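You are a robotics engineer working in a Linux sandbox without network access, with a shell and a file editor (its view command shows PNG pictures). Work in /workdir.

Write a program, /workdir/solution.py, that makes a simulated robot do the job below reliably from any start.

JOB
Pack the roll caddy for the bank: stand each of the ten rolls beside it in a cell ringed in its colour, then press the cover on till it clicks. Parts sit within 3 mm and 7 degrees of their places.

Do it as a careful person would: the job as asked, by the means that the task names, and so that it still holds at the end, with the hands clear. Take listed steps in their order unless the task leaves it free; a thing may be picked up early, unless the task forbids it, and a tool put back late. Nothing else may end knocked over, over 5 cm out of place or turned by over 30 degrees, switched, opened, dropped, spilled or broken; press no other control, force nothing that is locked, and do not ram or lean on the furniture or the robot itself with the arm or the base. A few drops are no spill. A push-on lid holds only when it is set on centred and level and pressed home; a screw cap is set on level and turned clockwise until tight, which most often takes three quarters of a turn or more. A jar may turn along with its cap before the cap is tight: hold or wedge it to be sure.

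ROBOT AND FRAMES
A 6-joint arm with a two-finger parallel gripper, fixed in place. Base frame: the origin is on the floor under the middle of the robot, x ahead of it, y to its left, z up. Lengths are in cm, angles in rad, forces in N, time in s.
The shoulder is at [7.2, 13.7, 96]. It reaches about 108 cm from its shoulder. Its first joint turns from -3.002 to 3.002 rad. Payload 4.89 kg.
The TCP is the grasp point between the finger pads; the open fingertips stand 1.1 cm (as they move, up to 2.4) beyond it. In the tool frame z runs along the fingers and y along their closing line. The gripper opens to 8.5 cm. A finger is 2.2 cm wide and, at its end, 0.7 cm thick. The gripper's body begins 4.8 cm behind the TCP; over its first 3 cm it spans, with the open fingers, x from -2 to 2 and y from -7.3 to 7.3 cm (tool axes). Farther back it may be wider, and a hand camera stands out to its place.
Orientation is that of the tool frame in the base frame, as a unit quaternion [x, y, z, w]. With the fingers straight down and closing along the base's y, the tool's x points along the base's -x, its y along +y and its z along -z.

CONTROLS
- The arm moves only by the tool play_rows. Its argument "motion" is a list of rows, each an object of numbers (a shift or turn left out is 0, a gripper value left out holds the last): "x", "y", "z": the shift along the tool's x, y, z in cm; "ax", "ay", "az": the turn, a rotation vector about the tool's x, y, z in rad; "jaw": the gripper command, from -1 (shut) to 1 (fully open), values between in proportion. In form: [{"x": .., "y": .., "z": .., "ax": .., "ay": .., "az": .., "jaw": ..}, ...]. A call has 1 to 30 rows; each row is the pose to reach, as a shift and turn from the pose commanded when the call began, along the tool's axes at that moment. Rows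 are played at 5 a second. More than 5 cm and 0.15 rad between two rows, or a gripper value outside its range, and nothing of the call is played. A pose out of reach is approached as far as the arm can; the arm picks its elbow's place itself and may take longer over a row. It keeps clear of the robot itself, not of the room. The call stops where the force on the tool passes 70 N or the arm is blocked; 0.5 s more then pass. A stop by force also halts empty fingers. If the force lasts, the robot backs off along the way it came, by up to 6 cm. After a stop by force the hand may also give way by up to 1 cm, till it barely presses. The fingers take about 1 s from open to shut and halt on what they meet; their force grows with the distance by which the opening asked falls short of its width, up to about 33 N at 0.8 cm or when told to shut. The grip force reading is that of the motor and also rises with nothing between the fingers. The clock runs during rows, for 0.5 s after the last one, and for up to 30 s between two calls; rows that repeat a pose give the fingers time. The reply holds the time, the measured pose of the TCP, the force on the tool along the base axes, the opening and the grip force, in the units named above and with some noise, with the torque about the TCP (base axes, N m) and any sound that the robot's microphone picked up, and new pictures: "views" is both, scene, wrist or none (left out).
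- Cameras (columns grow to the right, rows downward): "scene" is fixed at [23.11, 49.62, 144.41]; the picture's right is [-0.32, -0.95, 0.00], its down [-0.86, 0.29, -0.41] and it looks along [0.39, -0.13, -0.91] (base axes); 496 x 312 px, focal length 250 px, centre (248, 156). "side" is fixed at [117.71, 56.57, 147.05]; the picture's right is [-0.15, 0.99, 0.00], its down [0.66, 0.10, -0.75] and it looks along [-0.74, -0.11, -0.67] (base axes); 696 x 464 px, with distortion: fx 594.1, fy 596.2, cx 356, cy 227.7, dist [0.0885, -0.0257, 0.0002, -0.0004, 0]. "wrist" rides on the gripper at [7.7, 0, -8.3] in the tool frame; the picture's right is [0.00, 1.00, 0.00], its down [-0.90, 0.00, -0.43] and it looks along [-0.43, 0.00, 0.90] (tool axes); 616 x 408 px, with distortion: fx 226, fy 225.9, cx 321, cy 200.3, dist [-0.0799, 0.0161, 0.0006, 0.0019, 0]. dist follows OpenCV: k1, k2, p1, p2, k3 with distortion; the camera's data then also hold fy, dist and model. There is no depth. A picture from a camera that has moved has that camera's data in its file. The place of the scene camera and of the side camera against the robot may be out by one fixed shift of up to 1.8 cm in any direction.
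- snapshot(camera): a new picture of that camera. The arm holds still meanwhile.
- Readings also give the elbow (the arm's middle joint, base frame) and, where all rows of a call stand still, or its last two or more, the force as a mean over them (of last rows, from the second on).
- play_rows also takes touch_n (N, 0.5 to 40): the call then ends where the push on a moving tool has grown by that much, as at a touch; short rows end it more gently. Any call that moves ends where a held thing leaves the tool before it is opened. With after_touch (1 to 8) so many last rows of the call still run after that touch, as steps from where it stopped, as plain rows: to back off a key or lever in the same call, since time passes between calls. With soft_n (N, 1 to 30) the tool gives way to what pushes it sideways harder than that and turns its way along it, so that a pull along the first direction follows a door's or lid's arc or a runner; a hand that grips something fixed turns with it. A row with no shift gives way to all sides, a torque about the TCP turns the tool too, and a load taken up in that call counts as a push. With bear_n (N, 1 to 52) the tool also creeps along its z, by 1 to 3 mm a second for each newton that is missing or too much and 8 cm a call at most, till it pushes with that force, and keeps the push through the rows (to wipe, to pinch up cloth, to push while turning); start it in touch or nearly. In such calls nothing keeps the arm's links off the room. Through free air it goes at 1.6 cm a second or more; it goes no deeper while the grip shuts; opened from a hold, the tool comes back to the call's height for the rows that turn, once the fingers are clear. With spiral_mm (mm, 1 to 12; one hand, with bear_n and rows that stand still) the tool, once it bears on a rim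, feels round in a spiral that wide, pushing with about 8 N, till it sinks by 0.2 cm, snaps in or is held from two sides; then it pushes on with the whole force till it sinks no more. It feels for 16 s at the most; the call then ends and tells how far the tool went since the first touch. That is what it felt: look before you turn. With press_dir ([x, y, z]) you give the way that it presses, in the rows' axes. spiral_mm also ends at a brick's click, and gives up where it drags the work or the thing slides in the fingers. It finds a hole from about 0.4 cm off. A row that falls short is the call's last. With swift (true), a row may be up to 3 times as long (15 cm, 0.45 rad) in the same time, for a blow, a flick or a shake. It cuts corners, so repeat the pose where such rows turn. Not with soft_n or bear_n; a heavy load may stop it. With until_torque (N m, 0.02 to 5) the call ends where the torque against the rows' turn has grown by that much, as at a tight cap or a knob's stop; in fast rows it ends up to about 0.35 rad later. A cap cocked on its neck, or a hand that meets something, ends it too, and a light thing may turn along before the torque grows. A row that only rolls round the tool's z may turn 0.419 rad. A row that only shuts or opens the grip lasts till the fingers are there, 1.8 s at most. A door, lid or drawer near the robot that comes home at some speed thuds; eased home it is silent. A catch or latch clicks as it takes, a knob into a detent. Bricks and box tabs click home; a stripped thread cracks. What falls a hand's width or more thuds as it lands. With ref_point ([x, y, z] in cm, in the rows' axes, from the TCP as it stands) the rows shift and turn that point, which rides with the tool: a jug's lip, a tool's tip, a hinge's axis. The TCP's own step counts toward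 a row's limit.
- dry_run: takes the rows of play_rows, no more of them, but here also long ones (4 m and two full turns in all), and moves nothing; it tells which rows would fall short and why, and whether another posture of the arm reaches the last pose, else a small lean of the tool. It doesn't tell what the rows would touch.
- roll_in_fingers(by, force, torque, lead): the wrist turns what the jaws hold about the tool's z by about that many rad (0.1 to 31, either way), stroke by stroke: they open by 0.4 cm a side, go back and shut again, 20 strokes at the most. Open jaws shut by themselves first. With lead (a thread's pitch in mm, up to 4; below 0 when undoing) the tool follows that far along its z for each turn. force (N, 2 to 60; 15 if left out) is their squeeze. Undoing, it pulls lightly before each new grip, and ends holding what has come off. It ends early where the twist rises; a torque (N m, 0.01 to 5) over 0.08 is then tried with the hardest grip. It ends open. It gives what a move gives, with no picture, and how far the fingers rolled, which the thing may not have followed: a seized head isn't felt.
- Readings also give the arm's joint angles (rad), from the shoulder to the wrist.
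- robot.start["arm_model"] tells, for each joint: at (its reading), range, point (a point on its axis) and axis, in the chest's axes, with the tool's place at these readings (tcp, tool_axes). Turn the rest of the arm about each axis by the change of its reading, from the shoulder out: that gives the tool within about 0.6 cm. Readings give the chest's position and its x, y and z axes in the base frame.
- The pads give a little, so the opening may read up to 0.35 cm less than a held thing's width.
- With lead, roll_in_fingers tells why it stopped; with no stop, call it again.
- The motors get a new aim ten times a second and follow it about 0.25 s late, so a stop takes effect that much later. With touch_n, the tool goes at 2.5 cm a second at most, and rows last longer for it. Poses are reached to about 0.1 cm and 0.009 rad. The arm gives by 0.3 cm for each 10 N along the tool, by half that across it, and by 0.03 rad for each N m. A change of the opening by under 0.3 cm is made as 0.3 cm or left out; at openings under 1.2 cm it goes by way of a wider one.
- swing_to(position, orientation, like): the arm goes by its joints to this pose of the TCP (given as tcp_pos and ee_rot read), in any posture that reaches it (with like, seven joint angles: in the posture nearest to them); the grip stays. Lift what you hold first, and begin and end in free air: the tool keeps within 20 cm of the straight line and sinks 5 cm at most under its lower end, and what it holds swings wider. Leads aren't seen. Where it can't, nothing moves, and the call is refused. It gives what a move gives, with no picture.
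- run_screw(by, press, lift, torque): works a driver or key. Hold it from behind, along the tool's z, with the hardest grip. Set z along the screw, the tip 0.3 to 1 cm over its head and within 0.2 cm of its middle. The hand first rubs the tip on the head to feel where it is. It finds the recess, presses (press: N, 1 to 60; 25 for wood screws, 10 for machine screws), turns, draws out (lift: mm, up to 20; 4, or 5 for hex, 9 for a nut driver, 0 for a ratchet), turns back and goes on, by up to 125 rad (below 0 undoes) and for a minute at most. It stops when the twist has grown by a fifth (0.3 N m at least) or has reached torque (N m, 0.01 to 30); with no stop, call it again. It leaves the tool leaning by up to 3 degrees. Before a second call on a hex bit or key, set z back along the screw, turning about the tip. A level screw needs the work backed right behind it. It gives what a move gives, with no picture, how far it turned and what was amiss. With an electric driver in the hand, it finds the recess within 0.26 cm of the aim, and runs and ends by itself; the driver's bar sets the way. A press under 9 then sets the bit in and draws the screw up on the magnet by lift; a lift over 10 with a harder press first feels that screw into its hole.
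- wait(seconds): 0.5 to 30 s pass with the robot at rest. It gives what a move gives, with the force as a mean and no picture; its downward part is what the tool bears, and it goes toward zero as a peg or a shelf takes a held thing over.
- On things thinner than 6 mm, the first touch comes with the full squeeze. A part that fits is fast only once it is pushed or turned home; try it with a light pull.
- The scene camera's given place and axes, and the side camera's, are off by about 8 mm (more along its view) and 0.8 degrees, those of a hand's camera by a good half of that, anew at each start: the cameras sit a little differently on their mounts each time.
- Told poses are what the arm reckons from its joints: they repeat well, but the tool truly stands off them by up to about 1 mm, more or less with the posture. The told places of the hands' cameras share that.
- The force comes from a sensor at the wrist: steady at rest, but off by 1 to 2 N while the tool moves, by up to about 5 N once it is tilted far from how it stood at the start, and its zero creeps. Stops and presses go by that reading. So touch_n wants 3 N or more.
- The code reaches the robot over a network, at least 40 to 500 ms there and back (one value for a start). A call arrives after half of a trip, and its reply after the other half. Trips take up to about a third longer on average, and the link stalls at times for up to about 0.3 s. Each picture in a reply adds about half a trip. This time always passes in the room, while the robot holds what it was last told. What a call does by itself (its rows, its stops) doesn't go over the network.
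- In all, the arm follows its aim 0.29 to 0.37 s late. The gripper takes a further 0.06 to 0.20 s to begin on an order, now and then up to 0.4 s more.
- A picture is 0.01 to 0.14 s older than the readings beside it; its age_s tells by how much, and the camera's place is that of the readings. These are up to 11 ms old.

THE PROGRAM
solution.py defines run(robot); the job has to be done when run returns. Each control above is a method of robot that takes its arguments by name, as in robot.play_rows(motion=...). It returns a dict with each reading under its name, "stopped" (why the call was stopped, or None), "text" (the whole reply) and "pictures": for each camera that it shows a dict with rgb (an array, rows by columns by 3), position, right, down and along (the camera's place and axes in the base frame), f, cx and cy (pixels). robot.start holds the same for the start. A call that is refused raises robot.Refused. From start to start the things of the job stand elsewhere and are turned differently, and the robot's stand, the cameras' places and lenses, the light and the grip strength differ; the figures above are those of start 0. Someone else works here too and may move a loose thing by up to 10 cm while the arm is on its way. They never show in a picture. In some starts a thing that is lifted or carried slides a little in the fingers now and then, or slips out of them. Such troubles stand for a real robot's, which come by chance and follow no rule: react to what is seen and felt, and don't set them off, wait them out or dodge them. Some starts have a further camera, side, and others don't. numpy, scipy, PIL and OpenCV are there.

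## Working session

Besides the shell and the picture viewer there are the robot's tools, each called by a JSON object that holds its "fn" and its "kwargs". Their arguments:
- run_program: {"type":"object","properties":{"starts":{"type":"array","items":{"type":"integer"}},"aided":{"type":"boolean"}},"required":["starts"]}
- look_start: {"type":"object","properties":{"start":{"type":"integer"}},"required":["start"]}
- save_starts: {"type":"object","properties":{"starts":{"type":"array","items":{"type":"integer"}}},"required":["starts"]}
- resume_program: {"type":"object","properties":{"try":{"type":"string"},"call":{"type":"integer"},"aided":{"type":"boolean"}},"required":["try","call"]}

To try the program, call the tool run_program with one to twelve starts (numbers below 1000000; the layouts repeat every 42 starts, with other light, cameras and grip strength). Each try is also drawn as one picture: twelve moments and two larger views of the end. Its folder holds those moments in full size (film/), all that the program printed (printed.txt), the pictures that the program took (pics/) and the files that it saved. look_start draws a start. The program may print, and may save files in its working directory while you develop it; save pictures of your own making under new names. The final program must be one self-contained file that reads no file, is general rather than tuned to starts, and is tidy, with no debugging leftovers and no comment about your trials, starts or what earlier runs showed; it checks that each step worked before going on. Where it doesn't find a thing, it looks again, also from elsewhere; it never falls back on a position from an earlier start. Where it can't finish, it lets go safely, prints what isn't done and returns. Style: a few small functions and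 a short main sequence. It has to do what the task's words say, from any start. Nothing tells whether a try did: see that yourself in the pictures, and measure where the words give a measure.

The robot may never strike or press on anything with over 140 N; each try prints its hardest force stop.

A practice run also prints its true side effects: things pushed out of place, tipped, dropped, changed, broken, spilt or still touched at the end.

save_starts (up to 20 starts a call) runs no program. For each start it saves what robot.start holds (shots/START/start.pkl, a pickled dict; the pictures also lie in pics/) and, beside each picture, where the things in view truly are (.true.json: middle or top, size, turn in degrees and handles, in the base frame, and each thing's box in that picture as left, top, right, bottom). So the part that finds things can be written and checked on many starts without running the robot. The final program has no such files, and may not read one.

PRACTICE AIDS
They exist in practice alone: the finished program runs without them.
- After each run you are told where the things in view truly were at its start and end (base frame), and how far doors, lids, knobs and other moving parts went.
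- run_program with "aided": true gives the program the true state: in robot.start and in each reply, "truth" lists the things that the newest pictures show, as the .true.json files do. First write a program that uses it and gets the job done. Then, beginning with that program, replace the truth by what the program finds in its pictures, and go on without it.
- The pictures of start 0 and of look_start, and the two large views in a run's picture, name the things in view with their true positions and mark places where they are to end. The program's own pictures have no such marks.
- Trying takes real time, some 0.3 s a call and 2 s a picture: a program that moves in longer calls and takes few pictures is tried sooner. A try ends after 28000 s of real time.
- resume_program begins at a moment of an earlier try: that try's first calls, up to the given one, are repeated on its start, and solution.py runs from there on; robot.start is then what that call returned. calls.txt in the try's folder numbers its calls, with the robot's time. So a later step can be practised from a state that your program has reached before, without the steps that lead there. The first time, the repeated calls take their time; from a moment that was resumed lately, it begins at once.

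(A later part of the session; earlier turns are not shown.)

```bash
cd /workdir && cat build.sh && wc -l src/*.py dev/*.py && cat src/a_head.py src/b_see.py
```

```text
#!/bin/bash
cd /workdir
for f in src/*.py; do cat $f; echo; echo; done > /tmp/all.py
if [ "$1" = final ]; then python dev/strip.py /tmp/all.py > solution.py; else cat /tmp/all.py dev/debug.py > solution.py; fi
python -m py_compile solution.py && wc -l solution.py
  113 src/a_head.py
  326 src/b_see.py
  179 src/c_plan.py
  107 src/d_arm.py
  246 src/e_job.py
   62 dev/base.py
   45 dev/cal0.py
   32 dev/col.py
   54 dev/debug.py
   23 dev/hand.py
   33 dev/lib.py
   42 dev/meas.py
   12 dev/mont.py
   18 dev/moves.py
   30 dev/reach.py
   68 dev/shape.py
    6 dev/sum.py
   24 dev/t1.py
   26 dev/t2.py
   24 dev/t3.py
   16 dev/tab.py
   22 dev/v0.py
 1508 total
"""Stand ten coin rolls in the caddy's cells of their colours, then press the cover on.

Lengths are in cm and angles in rad. A pose is a 4 x 4 matrix in the base frame.
"""
import itertools
import re
from collections import namedtuple

import cv2
import numpy as np
from scipy.optimize import least_squares
from scipy.spatial.distance import cdist
from scipy.spatial.transform import Rotation

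UP = np.array([0.0, 0.0, 1.0])
USUAL_TABLE = 76.0  # only to start the search; the height is then measured

# A roll's origin is its middle, with z along it.
Kind = namedtuple('Kind', 'radius length hues saturation ring ring_rgb')
KINDS = {
    'green': Kind(0.935, 6.9, (75, 150), 0.33, 1.49, (70, 130, 60)),
    'orange': Kind(1.265, 7.2, (20, 34), 0.76, 1.80, (240, 140, 50)),
    'red': Kind(1.0, 7.8, (-5, 13), 0.78, 1.54, (225, 75, 55)),
    'blue': Kind(1.12, 8.0, (200, 245), 0.25, 1.65, (85, 105, 155)),
}
LABEL = 0.286  # the label reaches this share of the length from the middle
ROLL_ROUNDING = 0.2
Roll = namedtuple('Roll', 'colour pose')

# The caddy's origin is the middle of its top.
Cell = namedtuple('Cell', 'colour place')
CELLS = [Cell(colour, (4.1 * (column - 2), row, 0.0))
         for column, colour in enumerate(('red', 'blue', 'blue', 'green', 'orange'))
         for row in (-2.1, 2.1)]
CADDY_TOP, CADDY_BASE = (10.35, 4.3), (10.9, 4.8)  # half sizes
CADDY_HEIGHT, CELL_DEPTH, LEDGE_DEPTH = 3.6, 2.8, 1.4
REST_HEIGHT = 0.4

# The cover's origin is the middle of its rim.
SHELL, SHELL_TOP = (10.8, 4.7), 7.2
HANDLE, HANDLE_TOP, HANDLE_ROUNDING = (3.0, 0.9), 9.2, 0.3

# The arm and hand.
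SHOULDER, STRETCH = np.array([6.0, 0.0, 96.0]), 81.0
TOOL_LENGTH, WRIST_LINK, WRIST_OFFSET, JOINT_RADIUS = 24.2, 10.0, 13.3, 6.5
FINGERTIP, PAD_HALF_WIDTH, CAMERA = 2.4, 1.1, (7.7, 0.0, -8.3)
TAKING_GAP, RELEASE_GAP = 1.4, 0.9  # how much wider than a thing the fingers open
TRAVEL_HEIGHT = 10.5  # over the table, for the lowest point of the hand and its load


class Trouble(Exception):
    """A step did not work."""


# ---------------------------------------------------------------- geometry

def pose(place=(0, 0, 0), turn=(0, 0, 0)):
    result = np.eye(4)
    result[:3, :3] = Rotation.from_rotvec(turn).as_matrix()
    result[:3, 3] = place
    return result


def placed(frame, points):
    return np.asarray(points) @ frame[:3, :3].T + frame[:3, 3]


def seen_from(frame, points):
    return (np.asarray(points) - frame[:3, 3]) @ frame[:3, :3]


def raised(frame, height):
    return pose(UP * height) @ frame


def unit(vectors):
    return vectors / np.maximum(np.linalg.norm(vectors, axis=-1, keepdims=True), 1e-9)


def level(angle):
    """The level unit vector(s) of this heading."""
    return np.stack([np.cos(angle), np.sin(angle), np.zeros_like(angle)], axis=-1)


def bearing(vector):
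    return np.arctan2(vector[1], vector[0])


def turn_onto(start, end):
    """The shortest rotation vector that takes one unit vector to another."""
    axis = np.cross(start, end)
    return unit(axis) * np.arctan2(np.linalg.norm(axis), start @ end)


def ramp(values, low, high):
    return np.clip((values - low) / (high - low), 0, 1)


def hand_boxes(opening):
    """Boxes (x, y and z ranges in the tool frame) round the fingers, palm, body and camera."""
    gap = opening / 2
    tip = FINGERTIP - 1.3 * ramp(opening, 4.0, 8.5) ** 1.5
    finger = [((-1.1, 1.1), (gap, gap + 0.8), (tip - 1.8, tip)),
              ((-1.1, 1.1), (gap, gap + 1.3), (tip - 3.8, tip - 1.8)),
              ((-1.5, 1.5), (gap - 0.1, gap + 3.1), (tip - 5.7, tip - 3.8)),
              ((-2.0, 2.0), (0.6 * gap, max(6.5, gap + 3.1)), (-8.0, tip - 5.7))]
    other = [(x, (-y[1], -y[0]), z) for x, y, z in finger]
    return finger + other + [((-2.0, 2.0), (-3.0, 3.0), (-8.0, -6.2)),
                             ((-3.8, 3.8), (-3.8, 3.8), (-24.0, -7.8)),
                             ((-5.9, -3.8), (-2.0, 2.0), (-11.5, -7.4)),
                             ((6.4, 9.6), (-1.4, 1.4), (-11.3, -7.7))]


# ---------------------------------------------------------------- pictures

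class View:
    """A picture with its camera's pose; `free` marks the pixels that the hand does not hide."""

    def __init__(self, picture):
        self.lens = picture
        self.rgb = picture['rgb'].astype(np.float32)
        axes = np.column_stack([picture['right'], picture['down'], picture['along']])
        self.told = self.pose = pose(picture['position'], Rotation.from_matrix(axes).as_rotvec())
        self.free = np.ones(self.rgb.shape[:2], np.float32)
        self.free[:3] = self.free[-3:] = self.free[:, :3] = self.free[:, -3:] = 0
        hue, self.saturation, self.value = cv2.split(cv2.cvtColor(self.rgb / 255, cv2.COLOR_RGB2HSV))
        hue = (hue + 60) % 360 - 60
        self.paint = {colour: ramp(np.minimum(hue - kind.hues[0], kind.hues[1] - hue), -3, 0)
                      * ramp(self.saturation - kind.saturation, -0.05, 0.05) * ramp(self.value, 0.04, 0.1)
                      for colour, kind in KINDS.items()}

    @property
    def eye(self):
        return self.pose[:3, 3]

    def project(self, points):
        x, y, z = np.moveaxis(seen_from(self.pose, points), -1, 0)
        z = np.maximum(z, 0.25 * np.hypot(x, y) + 1e-6)
        x, y = x / z, y / z
        k1, k2, p1, p2, k3 = self.lens.get('dist', np.zeros(5))
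        r2 = x * x + y * y
        gain = 1 + r2 * (k1 + r2 * (k2 + r2 * k3))
        x, y = x * gain + 2 * p1 * x * y + p2 * (r2 + 2 * x * x), y * gain + 2 * p2 * x * y + p1 * (r2 + 2 * y * y)
        pixels = np.stack([x * self.lens['f'] + self.lens['cx'],
                           y * self.lens.get('fy', self.lens['f']) + self.lens['cy']], axis=-1)
        return np.where(r2[..., None] > 6, pixels * 0 + 1e3 * np.stack([x, y], axis=-1).clip(-9, 9), pixels)

    def without(self, solids):
        """The free mask less the outlines of these convex clouds of points."""
        free = self.free.copy()
        for points in solids:
            cv2.fillConvexPoly(free, cv2.convexHull(np.rint(self.project(points)).astype(np.int32)), 0)
        return free


def sample(image, pixels, method=cv2.INTER_LINEAR):
    """The image's values at pixels of any shape; zero outside it."""
    flat = pixels.reshape(-1, 2).astype(np.float32)
    padded = np.concatenate([flat, np.zeros((512 - len(flat) % 512, 2), np.float32)])
    values = cv2.remap(image, padded.reshape(-1, 512, 2), None, method)
    return values.reshape(len(padded), -1)[:len(flat)].reshape(pixels.shape[:-1] + image.shape[2:])


def grid(half_x, half_y, step):
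    x, y = np.meshgrid(np.arange(-half_x, half_x + step / 2, step), np.arange(-half_y, half_y + step / 2, step))
    return np.stack([x, y, np.zeros_like(x)], axis=-1)


# An outline is an array of rows: a point, its direction along the edge, and a sign. The sign is 1 if the picture,
# seen from outside the part, is brighter on the right of that direction, -1 if on the left and 0 if unknown.

def edge_rows(points, directions, sign):
    return np.column_stack([points, np.broadcast_to(directions, points.shape), np.full(len(points), sign)])


def arc(centre, radius, angles, sign=0):
    return edge_rows(np.add(centre, radius * level(angles)), level(angles + np.pi / 2), sign)


def line(start, end, count, sign=0):
    return edge_rows(np.linspace(start, end, 2 * count + 1)[1::2], unit(np.subtract(end, start)), sign)


def rectangle(half, height, spacing, sign=0):
    corners = np.array([(x * half[0], y * half[1], height) for x, y in ((1, 1), (-1, 1), (-1, -1), (1, -1))])
    sides = zip(corners, np.roll(corners, -1, axis=0))
    return np.vstack([line(a, b, round(np.linalg.norm(b - a) / spacing), sign) for a, b in sides])


def rounded(edges, eye, radius):
    """The silhouette of a rounding of this radius about these edges."""
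    return np.hstack([edges[:, :3] + radius * unit(np.cross(edges[:, 3:6], eye - edges[:, :3])), edges[:, 3:]])


def ring_outline(eye):
    return np.vstack([arc(cell.place, KINDS[cell.colour].ring, np.arange(24) * np.pi / 12, 1) for cell in CELLS])


def caddy_outline(eye):
    return np.vstack([ring_outline(eye), rectangle(CADDY_TOP, 0, 0.8, -1)])


def cover_outline(eye):
    """The shell's top and the handle's silhouette, which runs along its foot on the sides that face the eye."""
    handle = rectangle(np.subtract(HANDLE, HANDLE_ROUNDING), HANDLE_TOP - HANDLE_ROUNDING, 0.15)
    facing = np.einsum('ij,ij->i', np.cross(handle[:, 3:6], UP), eye - handle[:, :3]) > 0
    handle[facing, 2] = SHELL_TOP + HANDLE_ROUNDING
    return np.vstack([rounded(handle, eye, HANDLE_ROUNDING), rectangle(SHELL, SHELL_TOP - 0.1, 0.6)])


def roll_outline(colour):
    radius, length = KINDS[colour][:2]

    def outline(eye):
        front = bearing(eye)
        spread = np.arccos(min(radius / np.hypot(*eye[:2]), 1))
        near = front + spread * np.linspace(-0.8, 0.8, 12)
        far = front + np.pi + (np.pi - spread) * np.linspace(-0.9, 0.9, 12)
        edges = [line(foot - 0.46 * length * UP, foot + 0.46 * length * UP, 22)
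                 for foot in radius * level(front + np.array([-spread, spread]))]
        for end in (-1, 1):
            end_in_view = end * eye[2] > length / 2
            edges.append(arc(end * LABEL * length * UP, radius, near, end))
            rim = arc(end * (length / 2 - ROLL_ROUNDING) * UP, radius - ROLL_ROUNDING, far if end_in_view else near)
            edges.append(rounded(rim, eye, ROLL_ROUNDING * (end if end_in_view else -end)))
        return np.vstack(edges)
    return outline


Fit = namedtuple('Fit', 'pose support matches')


def edge_profiles(view, free, outline, frame, pivot, offsets):
    """For each visible outline point: itself, its pixel, its normal, how its edge moves with a shift and turn
    about the pivot, and the contrast across it at these pixel offsets."""
    edges = outline(seen_from(frame, view.eye))
    edges = edges[sample(free, view.project(placed(frame, edges[:, :3]))) > 0.9]
    points, sign = placed(frame, edges[:, :3]), edges[:, 6:]
    pixels = view.project(points)
    along = unit(view.project(points + 0.01 * edges[:, 3:6] @ frame[:3, :3].T) - pixels)
    normals = along[:, ::-1] * (-1, 1)
    slope = np.column_stack([((view.project(points + 0.01 * axis) - pixels) * normals).sum(1) / 0.01
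                             for axis in pivot[:3, :3].T])
    slopes = np.hstack([slope, np.cross(seen_from(pivot, points), slope)])
    right, left = (sample(view.rgb, pixels[:, None] + (offsets + side)[:, None] * normals[:, None], cv2.INTER_CUBIC)
                   for side in (0.8, -0.8))
    step = np.where(sign == 0, np.sqrt(((right - left) ** 2).mean(2)), (sign * (right - left).mean(2)).clip(0))
    floor = 3 + 0.02 * (right + left).mean((1, 2))
    return edges[:, :3], pixels, normals, slopes, step / floor[:, None]


def peak_offsets(contrast, offsets):
    """Where the strongest edge near the middle of each profile lies, and how far it can be trusted (0 to 1)."""
    best = (contrast * (1 - 0.08 * offsets ** 2)).argmax(1).clip(1, len(offsets) - 2)
    before, peak, after = (contrast[np.arange(len(best)), best + shift] for shift in (-1, 0, 1))
    between = (0.5 * (before - after) / np.minimum(before - 2 * peak + after, -1e-6)).clip(-2, 2)
    return offsets[best] + between * (offsets[1] - offsets[0]), ramp(peak, 0.3, 1.5)


def fit(views, outline, guess, spread, pivot=None, hiding=()):
    """Lay a part's outline on the pictures' edges, first by a random search and then by robust least squares.

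    `spread` is the doubt in the three shifts and three turns along the pivot's axes. The support is the share of
    the outline that meets an edge.
    """
    pivot = pose(guess[:3, 3]) if pivot is None else pivot
    spread, change = np.asarray(spread, float), np.zeros(6)
    masks = [view.without(hiding) for view in views]
    chance = np.random.default_rng(0)

    def frames():
        shifted = pivot @ pose(change[:3] * spread[:3], change[3:] * spread[3:])
        return shifted @ np.linalg.inv(pivot) @ guess, shifted

    def measure(offsets):
        parts = [edge_profiles(view, free, outline, *frames(), offsets) for view, free in zip(views, masks)]
        return map(np.concatenate, zip(*parts))

    wide = np.arange(-20, 20.1, 0.5)
    for scale in (1, 0.5, 0.2, 0.07):
        *_, slopes, contrast = measure(wide)
        trials = chance.normal(size=(3000, 6)) * scale * (spread > 0) * (np.arange(3000) > 0)[:, None]
        index = np.rint(2 * (trials @ (slopes * spread).T - wide[0])).astype(int).clip(0, len(wide) - 1)
        merit = (contrast / (contrast + 2))[np.arange(len(contrast)), index].sum(1)
        change += trials[(merit - 0.004 * len(contrast) * ((change + trials) ** 2).sum(1)).argmax()]
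    narrow = np.arange(-2, 2.1, 0.25)
    for tolerance in (1.0, 0.6, 0.4, 0.4):
        points, pixels, normals, slopes, contrast = measure(narrow)
        offsets, trust = peak_offsets(contrast, narrow)
        weighted = slopes * spread * (trust / (1 + (offsets / tolerance) ** 2))[:, None]
        change += np.linalg.solve(weighted.T @ (slopes * spread) + np.eye(6), weighted.T @ offsets - change)
    good = trust * (abs(offsets) < 0.8)
    matches = [part[good > 0.5] for part in (points, pixels + offsets[:, None] * normals, normals)]
    return Fit(frames()[0], good.sum() / max(len(good), 40), matches)


def on_table(shift, turn):
    return shift, shift, 0, 0, 0, turn


def scan(response, centre, reach, headings, step):
    """The best (score, level pose) near a centre; `response` scores a grid of base-frame points."""
    points, found = grid(reach, reach, step), []
    for heading in headings:
        plane = placed(pose(centre, UP * heading), points)
        scores = response(plane)
        best = np.unravel_index(scores.argmax(), scores.shape)
        found.append((scores[best], pose(plane[best], UP * heading)))
    return max(found, key=lambda item: item[0])


def spot_caddy(view, centre, reach, headings, step=0.3):
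    """Correlate the picture, laid out on the caddy's plane, with the pattern of its rings."""
    points = grid(36 * step if step < 0.35 else 27 * step, 15 * step if step < 0.35 else 11 * step, step / 3)
    pattern = np.where((abs(points[..., :2]) < CADDY_TOP).all(-1)[..., None], (240, 215, 185), (90, 60, 50))
    for cell in CELLS:
        distance, kind = np.linalg.norm(points - cell.place, axis=-1), KINDS[cell.colour]
        pattern[distance < kind.ring] = kind.ring_rgb
        pattern[distance < kind.ring - 0.5] = (80, 60, 50)
    pattern = np.ascontiguousarray(cv2.blur(pattern.astype(np.float32), (5, 5))[::3, ::3])
    tint = np.float32([[1.5, -0.7, -0.2], [-0.7, 1.9, -0.6], [-0.2, -0.6, 1.4]])
    rows, columns = pattern.shape[0] // 2, pattern.shape[1] // 2

    def response(plane):
        flat = cv2.transform(sample(view.rgb, view.project(plane)), tint)
        flat[::2, ::2] += 6
        scores = cv2.matchTemplate(flat, cv2.transform(pattern, tint), cv2.TM_CCOEFF_NORMED)
        return np.pad(scores, ((rows, rows), (columns, columns)))
    return scan(response, centre, reach, headings, step)


def spot_cover(views, centre, reach, step=0.2):
    """Look for the dull dark handle with the edges of the shell's top round it."""
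    def shifted_mean(image, half, shift=(0, 0)):
        size = tuple(2 * round(h / step) + 1 for h in half)
        return np.roll(cv2.blur(image, size), [round(s / step) for s in shift[::-1]], axis=(0, 1))

    def frame_of_edges(view, plane, half):
        pixels = view.project(plane)
        flat, free = sample(view.rgb, pixels), sample(view.free, pixels)
        across = [np.abs(cv2.Sobel(flat, -1, *order)).mean(2) for order in ((1, 0), (0, 1))]
        ends, sides = (ramp(a - b, 3, 30) * free for a, b in (across, across[::-1]))
        return sum(shifted_mean(ends, (0, half[1]), (s * half[0], 0)) + shifted_mean(sides, (half[0], 0), (0, s * half[1]))
                   for s in (-1, 1)) / 4

    def response(plane):
        total = 0
        for view in views:
            dull = ramp(view.saturation, 0.5, 0.38) * ramp(view.value, 0.7, 0.55) * view.free
            inside = shifted_mean(sample(dull, view.project(plane + UP * HANDLE_TOP)), (HANDLE[0] - 0.3, HANDLE[1] - 0.3))
            total = total + (inside * frame_of_edges(view, plane + UP * HANDLE_TOP, HANDLE)
                             * (0.3 + frame_of_edges(view, plane + UP * SHELL_TOP, SHELL)))
        return total / len(views)
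    return scan(response, centre, reach, np.radians(np.arange(0, 180, 4)), step)


def roll_likeness(views, colour, centres, axes, sunk=False):
    """How much rolls at these places look like a pale label between two painted ends (0 to 1)."""
    radius, length = KINDS[colour][:2]
    total, weights = 0, 0.25
    for view in views:
        sight = unit(view.eye - centres)
        side = np.cross(axes, sight)
        broadside, side = np.linalg.norm(side, axis=1), unit(side)
        front = np.cross(side, axes)

        def patch(heights, angles, swell=0.0):
            return view.project(np.stack([centres + h * length * axes + (radius + swell) * (np.cos(a) * front + np.sin(a) * side)
                                          for h in heights for a in angles], axis=1))
        around, ends = (-0.8, 0, 0.8), ((1,) if sunk else (1, -1))
        bands = patch([end * h for end in ends for h in (0.33, 0.39, 0.45)], around)
        label = patch((0.05, 0.15, 0.25) if sunk else (-0.25, -0.12, 0, 0.12, 0.25), around)
        beside = patch([end * 0.39 for end in ends], (-np.pi / 2, np.pi / 2), 0.45)
        band_paint, label_paint, stray_paint = (sample(view.paint[colour], p).mean(1) for p in (bands, label, beside))
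        brighter = sample(view.rgb, label).mean((1, 2)) / (sample(view.rgb, bands).mean((1, 2)) + 1)
        weight = ramp(broadside, 0.15, 0.45) * (sample(view.free, np.hstack([bands, label])).mean(1) > 0.85)
        total = total + weight * (band_paint - label_paint) * ramp(brighter, 0.9, 1.35) * (1 - 0.7 * stray_paint)
        weights = weights + weight
    return total / weights


def roll_guesses(views, colour, floor, lying):
    """Middles and axes of rolls that would stand or lie on these floor points with painted ends."""
    radius, length = KINDS[colour][:2]

    def painted(points):
        return sum(sample(view.paint[colour], view.project(points)) for view in views) > 0.6
    if not lying:
        centres = floor[painted(floor + 0.82 * length * UP)] + length / 2 * UP
        return centres, np.tile(UP, (len(centres), 1))
    ends = floor[painted(floor + radius * UP)] + radius * UP
    axes = np.tile(level(np.radians(np.arange(0, 180, 5))), (len(ends), 1))
    centres = np.repeat(ends, 36, axis=0) + 0.39 * length * axes
    keep = painted(centres + 0.39 * length * axes) & ~painted(centres)
    return centres[keep], axes[keep]


def spot_rolls(views, colour, guesses, least=0.3):
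    """The guesses that look most like rolls, each with its likeness, the best first."""
    centres, axes = map(np.vstack, zip(*guesses))
    scores = roll_likeness(views, colour, centres, axes)
    found = []
    while len(scores) and scores.max() > least:
        best = scores.argmax()
        found.append((scores[best], Roll(colour, pose(centres[best], turn_onto(UP, axes[best])))))
        gap = np.inf
        for own, other in itertools.product(KINDS[colour].length * np.linspace(-0.4, 0.4, 5), repeat=2):
            gap = np.minimum(gap, np.linalg.norm(centres + other * axes - centres[best] - own * axes[best], axis=1))
        scores[gap < 2 * KINDS[colour].radius] = 0
    return found


def calibrate(views, caddy):
    """The hand camera's error on its mount and the caddy's pose that explain the rings in all views."""
    sightings = []
    for view in views:
        _, guess = spot_caddy(view, caddy[:3, 3], 14, bearing(caddy[:3, 0]) + np.radians(np.arange(-8, 9, 2)))
        rough = fit([view], caddy_outline, guess, (0.2, 0.2, 0.8, 0.01, 0.01, 0.02))
        fine = fit([view], ring_outline, rough.pose, (0.05, 0.05, 0.2, 0.01, 0.01, 0.005))
        if fine.support < 0.6:
            raise Trouble('the caddy\'s rings are not clear in a picture')
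        sightings.append(fine.matches)

    def unpack(x):
        return pose(x[:3], x[3:6]), pose(x[6:9], UP * x[9])

    def misfit(x):
        mount, frame = unpack(x)
        errors = []
        for view, (points, pixels, normals) in zip(views, sightings):
            view.pose = view.told @ mount
            errors.append(((view.project(placed(frame, points)) - pixels) * normals).sum(1))
        return np.concatenate(errors)
    solved = least_squares(misfit, np.r_[np.zeros(6), caddy[:3, 3], bearing(caddy[:3, 0])], loss='soft_l1', f_scale=0.3)
    if max(np.median(abs(part)) for part in np.array_split(misfit(solved.x), len(views))) > 0.5:
        raise Trouble('the pictures of the caddy do not agree')
    return unpack(solved.x)
```

```bash
cd /workdir && cat src/c_plan.py src/d_arm.py
```

```text
# ---------------------------------------------------------------- planning

# A grip is the tool's pose in the frame of the thing that it holds.
Scene = namedtuple('Scene', 'caddy cover loose seated')
Plan = namedtuple('Plan', 'score thing grip')
SPINS = np.array([pose(turn=UP * angle) for angle in np.radians(np.arange(0, 360, 10))])


def hand(heading, lean, tool_point=(0, 0, 0), point=(0, 0, 0)):
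    """The tool with the camera's side to this heading and the fingers leant from straight down towards it,
    shifted so that one of its own points lies on a given point."""
    return pose(point, UP * heading) @ pose(turn=(np.pi, 0, 0)) @ pose(turn=(0, lean, 0)) @ pose(np.negative(tool_point))


def wrist(tools):
    """For one or many tool poses: the wrist joints' centres, the reach to spare and the last joint's angle."""
    hub = tools[..., :3, 3] - TOOL_LENGTH * tools[..., :3, 2]
    x, y, _ = np.moveaxis(hub - SHOULDER, -1, 0)
    left = level(np.arctan2(y, x) + np.arccos(np.minimum(WRIST_OFFSET / np.hypot(x, y), 1)))
    knuckle = hub + WRIST_LINK * unit(np.cross(left, tools[..., :3, 2]))
    forearm = knuckle - WRIST_OFFSET * left
    last_joint = np.arctan2((left * tools[..., :3, 0]).sum(-1), (left * tools[..., :3, 1]).sum(-1))
    return np.stack([hub, knuckle, forearm], axis=-2), STRETCH - np.linalg.norm(forearm - SHOULDER, axis=-1), last_joint


def box_corners(boxes):
    return np.array([list(itertools.product(*box)) for box in boxes])


def lowest(tools, points):
    """The height of the lowest of the wrist joints and these points of the tool frame."""
    return np.minimum(tools[..., 2, 3] + (tools[..., 2, :3] @ points.T).min(-1),
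                      wrist(tools)[0][..., 2].min(-1) - JOINT_RADIUS)


def roll_points(roll):
    radius, length = KINDS[roll.colour][:2]
    ring = radius * level(np.arange(10) * np.pi / 5)
    return placed(roll.pose, np.vstack([ring + height * length * UP for height in np.linspace(-0.5, 0.5, 7)]))


def cover_points(cover):
    top = grid(*SHELL, 1.17).reshape(-1, 3) + SHELL_TOP * UP
    walls = [rectangle(SHELL, height, 1.2)[:, :3] for height in (0, 2.5, 5)]
    return placed(cover, np.vstack([top, grid(*HANDLE, 0.6).reshape(-1, 3) + HANDLE_TOP * UP] + walls))


def obstacles(scene, but=None):
    """Points on everything that the hand has to keep clear of."""
    clouds = [roll_points(roll) for roll in scene.loose + scene.seated if roll is not but]
    clouds.append(placed(scene.caddy, grid(*CADDY_BASE, 1.2).reshape(-1, 3)))
    if scene.cover is not but:
        clouds.append(cover_points(scene.cover))
    return np.vstack(clouds)


def table_height(caddy):
    return caddy[2, 3] - CADDY_HEIGHT


def clearance(tools, opening, points, table):
    """The least distance from the hand and wrist to the points and the table, for each tool pose."""
    boxes = np.array(hand_boxes(opening))
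    room = lowest(tools, box_corners(boxes).reshape(-1, 3)) - table
    for index, (tool, joints) in enumerate(zip(tools, wrist(tools)[0])):
        local = seen_from(tool, points)
        local = local[np.hypot(local[:, 0], local[:, 1]) < 12]
        outside = np.maximum(np.maximum(boxes[:, None, :, 0] - local, local - boxes[:, None, :, 1]), 0)
        room[index] = min(room[index], np.linalg.norm(outside, axis=2).min(initial=9),
                          cdist(joints, points).min() - JOINT_RADIUS)
    return room


def merits(scene, tools, opening, but):
    """How well these tool poses suit the arm; -inf where one is out of reach or too tight."""
    _, spare, last_joint = wrist(tools)
    spare = np.minimum(spare, wrist(raised(tools, TRAVEL_HEIGHT - 1))[1])
    usable = (spare > 0) & (abs(last_joint) < 2.8)
    room = np.zeros(len(tools))
    room[usable] = clearance(tools[usable], opening, obstacles(scene, but), table_height(scene.caddy))
    return np.where(room > 0.2, np.minimum(room, 1) + 0.2 * np.minimum(spare, 2) - 0.05 * abs(last_joint), -np.inf)


def best(plans):
    return max([Plan(-np.inf, None, None), *plans], key=lambda plan: plan.score)


def best_frame(scene, frames, grip, opening, but):
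    """Of these poses of a gripped thing, the one that suits the arm best."""
    return best(Plan(score, frame, grip) for score, frame in zip(merits(scene, frames @ grip, opening, but), frames))


def stands(roll):
    return roll.pose[2, 2] > 0.9


def seat(caddy, cell, colour):
    return caddy @ pose(cell.place + (KINDS[colour].length / 2 - CELL_DEPTH) * UP)


def closed_cover(caddy):
    return raised(caddy, -LEDGE_DEPTH)


def free_seats(scene, colour):
    """All turns of a roll in the empty cells of its colour."""
    seats = [seat(scene.caddy, cell, colour) for cell in CELLS if cell.colour == colour]
    taken = [roll.pose[:3, 3] for roll in scene.loose + scene.seated]
    return np.array([place @ spin for place in seats for spin in SPINS
                     if all(np.linalg.norm(place[:3, 3] - other) > 1.6 for other in taken)]).reshape(-1, 4, 4)


def standing_grip(colour, lean):
    return hand(0, lean, (0, 0, 1.4), (0, 0, KINDS[colour].length / 2 - 1.0))


def lying_grip(lean, along):
    """A grip on a roll whose x points up, with the fingers' lowest corner a little under its axis."""
    return hand(0, lean - np.pi / 2, (-PAD_HALF_WIDTH * np.clip(4 * lean, -1, 1), 0, FINGERTIP), (-0.52, 0, along))


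def lying_frames(roll):
    """The roll's pose with x upwards and z towards one end or the other."""
    frames = np.array([roll.pose, roll.pose])
    for frame, axis in zip(frames, (roll.pose[:3, 2], -roll.pose[:3, 2])):
        side = unit(np.cross(axis, UP))
        frame[:3, :3] = np.column_stack([np.cross(side, axis), side, axis])
    return frames


def end_grips(roll):
    """Grips near a roll's end, each with what it costs and the poses in which the roll can be taken by it."""
    if stands(roll):
        return [(0.5 * abs(lean), standing_grip(roll.colour, lean), roll.pose @ SPINS)
                for lean in np.radians([0, -10, -20, -30, -40, 40, 55])]
    return [(abs(lean - 1), lying_grip(lean, KINDS[roll.colour].length / 2 - 1.3), lying_frames(roll))
            for lean in np.radians([60, 65, 55, 50, 45])]


def plan_packing(scene, roll):
    """The best way to take a roll so that it can be stood in a cell."""
    width, seats, plans = 2 * KINDS[roll.colour].radius, free_seats(scene, roll.colour), []
    for cost, grip, frames in end_grips(roll):
        take = best_frame(scene, frames, grip, width + TAKING_GAP, roll)
        if take.score > -np.inf:
            put = best_frame(scene, seats, grip, width + RELEASE_GAP, roll)
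            plans.append(take._replace(score=take.score + put.score - cost))
    return best(plans)


def plan_moving(scene, roll, spots):
    """The best way to take a lying roll by its middle, and a pose near the spots in which its end is easy to take."""
    radius, length = KINDS[roll.colour][:2]
    middle, others = np.mean(spots, axis=0), obstacles(scene, roll)
    flat = pose((0, 0, table_height(scene.caddy) + radius), (0, -np.pi / 2, 0))
    rests = np.array([pose((*(middle + spot)[:2] / 2, 0)) @ spin @ flat for spot in [middle, *spots] for spin in SPINS])
    scores = np.array([min(cdist(roll_points(roll._replace(pose=rest)), others).min() - 3, 0.0) for rest in rests])
    scores += merits(scene, rests @ lying_grip(np.pi / 3, length / 2 - 1.3), 2 * radius + TAKING_GAP, roll)
    scores -= 0.1 * np.linalg.norm(rests[:, :2, 3] - middle[:2], axis=1)
    rests, scores = rests[scores > -1], scores[scores > -1]
    options = [(Plan(-np.inf, None, None), None)]
    for lean, tip in np.radians(list(itertools.product((0, -15, 15, -30, 30), (0, -7, 7)))):
        grip = pose(turn=UP * tip) @ lying_grip(lean, 0)
        take = best_frame(scene, lying_frames(roll), grip, 2 * radius + TAKING_GAP, roll)
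        totals = scores + merits(scene, rests @ grip, 2 * radius + RELEASE_GAP, roll) + take.score
        totals -= 0.5 * abs(lean) + 3 * abs(tip)
        options += [(take._replace(score=total), rest) for total, rest in zip(totals, rests)]
    return max(options, key=lambda option: option[0].score)


def plan_covering(scene):
    """The best way to take the cover by the ends of its handle so that it can be set on the caddy."""
    opening, turns, plans = 2 * HANDLE[0] + TAKING_GAP, SPINS[::18], []
    for lean in np.radians([0, -10, -20, -30, 20, 35]):
        grip = hand(np.pi / 2, lean, (0, 0, 1.0), (0, 0, SHELL_TOP + 1.5 + 0.8 * abs(lean)))
        take = best_frame(scene, scene.cover @ turns, grip, opening, scene.cover)
        put = best_frame(scene, closed_cover(scene.caddy) @ turns, grip, opening, scene.cover)
        plans.append(take._replace(score=take.score + put.score - 0.5 * abs(lean)))
    return best(plans)
# ---------------------------------------------------------------- moving

def camera_heading(tool):
    """The heading of the camera's side, counted so that the last joint can turn from any one to any other."""
    heading = bearing(np.cross(UP, tool[:3, 1]))
    usual = bearing(tool[:3, 3] - SHOULDER) + np.pi - wrist(tool)[2]
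    return usual + (heading - usual + np.pi) % (2 * np.pi) - np.pi


def within_reach(tool):
    while wrist(tool)[1] < -0.2:
        tool = pose(-0.3 * level(bearing(tool[:3, 3] - SHOULDER))) @ tool
    return tool


def straight(start, goal, step):
    """Poses along the straight line to the goal, ending with a pause there."""
    turn = Rotation.from_matrix(goal[:3, :3] @ start[:3, :3].T).as_rotvec()
    shift = goal[:3, 3] - start[:3, 3]
    count = int(max(np.linalg.norm(shift) / step, np.linalg.norm(turn) / 0.1)) + 1
    return [pose(start[:3, 3] + share * shift, share * turn) @ pose(-start[:3, 3]) @ start
            for share in np.arange(1, count + 1) / count] + [goal]


class Arm:
    """The robot, with the table's height, the hand camera's error on its mount and the points of what it carries."""

    def __init__(self, robot):
        self.robot, self.state = robot, robot.start
        self.table, self.mount, self.load = USUAL_TABLE, np.eye(4), np.zeros((0, 3))
        self.clicked = False

    @property
    def tool(self):
        return pose(self.state['tcp_pos'], Rotation.from_quat(self.state['ee_rot']).as_rotvec())

    def play(self, poses, opening=None, **options):
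        """Go through these poses; tell why the arm stopped short, if it did."""
        for first in range(0, len(poses), 20):
            batch = poses[first:first + 20]
            steps = np.linalg.inv(self.tool) @ batch
            values = np.hstack([steps[:, :3, 3], Rotation.from_matrix(steps[:, :3, :3]).as_rotvec()])
            jaw = {} if opening is None else {'jaw': opening / 4.25 - 1}
            rows = [dict(zip(('x', 'y', 'z', 'ax', 'ay', 'az'), row), **jaw) for row in values.tolist()]
            self.state = self.robot.play_rows(motion=rows, **options)
            self.clicked |= bool(re.search(r'heard:.*(snap|click)', self.state['text']))
            if len(self.load) and self.state['opening'] < 1.0:
                self.load = self.load[:0]
                raise Trouble('the load slipped out of the fingers')
            if self.state['stopped']:
                return self.state['stopped']
            if np.linalg.norm(self.tool[:3, 3] - batch[-1][:3, 3]) > 1.0:
                return 'kept from its goal'

    def above(self, tool):
        """This pose, raised as far as is needed to pass over the things on the table."""
        points = np.vstack([box_corners(hand_boxes(4.0)).reshape(-1, 3), self.load])
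        return raised(tool, max(self.table + TRAVEL_HEIGHT - lowest(tool, points), 0))

    def travel(self, goal, opening=None):
        """Rise clear, then carry the wrist straight to its place over the goal."""
        start, goal = self.above(self.tool), within_reach(self.above(goal))
        if start[2, 3] > self.tool[2, 3] + 0.5:
            self.glide(straight(self.tool, within_reach(start), 2.0))
        swing = camera_heading(goal) - camera_heading(start)
        tilt = Rotation.from_matrix((pose(turn=UP * swing) @ start)[:3, :3].T @ goal[:3, :3]).as_rotvec()
        back = np.array([0, 0, -TOOL_LENGTH])
        path = []
        for share in np.linspace(0, 1, 200):
            tool = pose(turn=UP * swing * share) @ start @ pose(turn=tilt * share)
            hub = (1 - share) * placed(start, back) + share * placed(goal, back)
            tool[:2, 3] += (hub - placed(tool, back))[:2]
            tool[2, 3] += share * (goal[2, 3] - start[2, 3])
            path.append(within_reach(self.above(tool)))
        shifts = np.linalg.norm(np.diff(np.array(path)[:, :3, 3], axis=0), axis=1)
        rows = np.cumsum(np.maximum(shifts / 3.5, (abs(swing) + np.linalg.norm(tilt)) / 200 / 0.12))
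        self.glide([path[index + 1] for index in np.flatnonzero(np.diff(np.floor(rows)))] + [goal, goal], opening)

    def glide(self, poses, opening=None):
        stopped = self.play(poses, opening)
        if stopped:
            raise Trouble('the arm was ' + stopped)

    def lower(self, goal, step=0.4):
        """Go down to the goal, or to a touch on the way; tell how far above the goal the tool ended."""
        self.play(straight(self.tool, goal, step), touch_n=4)
        return self.tool[2, 3] - goal[2, 3]

    def bear(self, force, **options):
        """Push straight down with this force."""
        self.play([self.tool] * 6, bear_n=force, press_dir=(-self.tool[2, :3]).tolist(), **options)

    def open(self, opening):
        self.load = self.load[:0]
        self.play([self.tool], opening)

    def look(self):
        view = View(self.robot.snapshot(camera='wrist')['pictures']['wrist'])
        view.pose = view.told @ self.mount
        view.free = view.without(placed(self.tool, box_corners(hand_boxes(self.state['opening'])[:9])))
        return view

    def look_at(self, point, distance, heading, slant):
        """Take a picture with the point above the fingers, looking this far from straight down, away from the heading."""
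        tool = hand(heading, 0.26 - slant, CAMERA, point + distance * (np.cos(slant) * UP + np.sin(slant) * level(heading)))
        self.travel(tool, None if len(self.load) else 8.5)
        return self.look()
```

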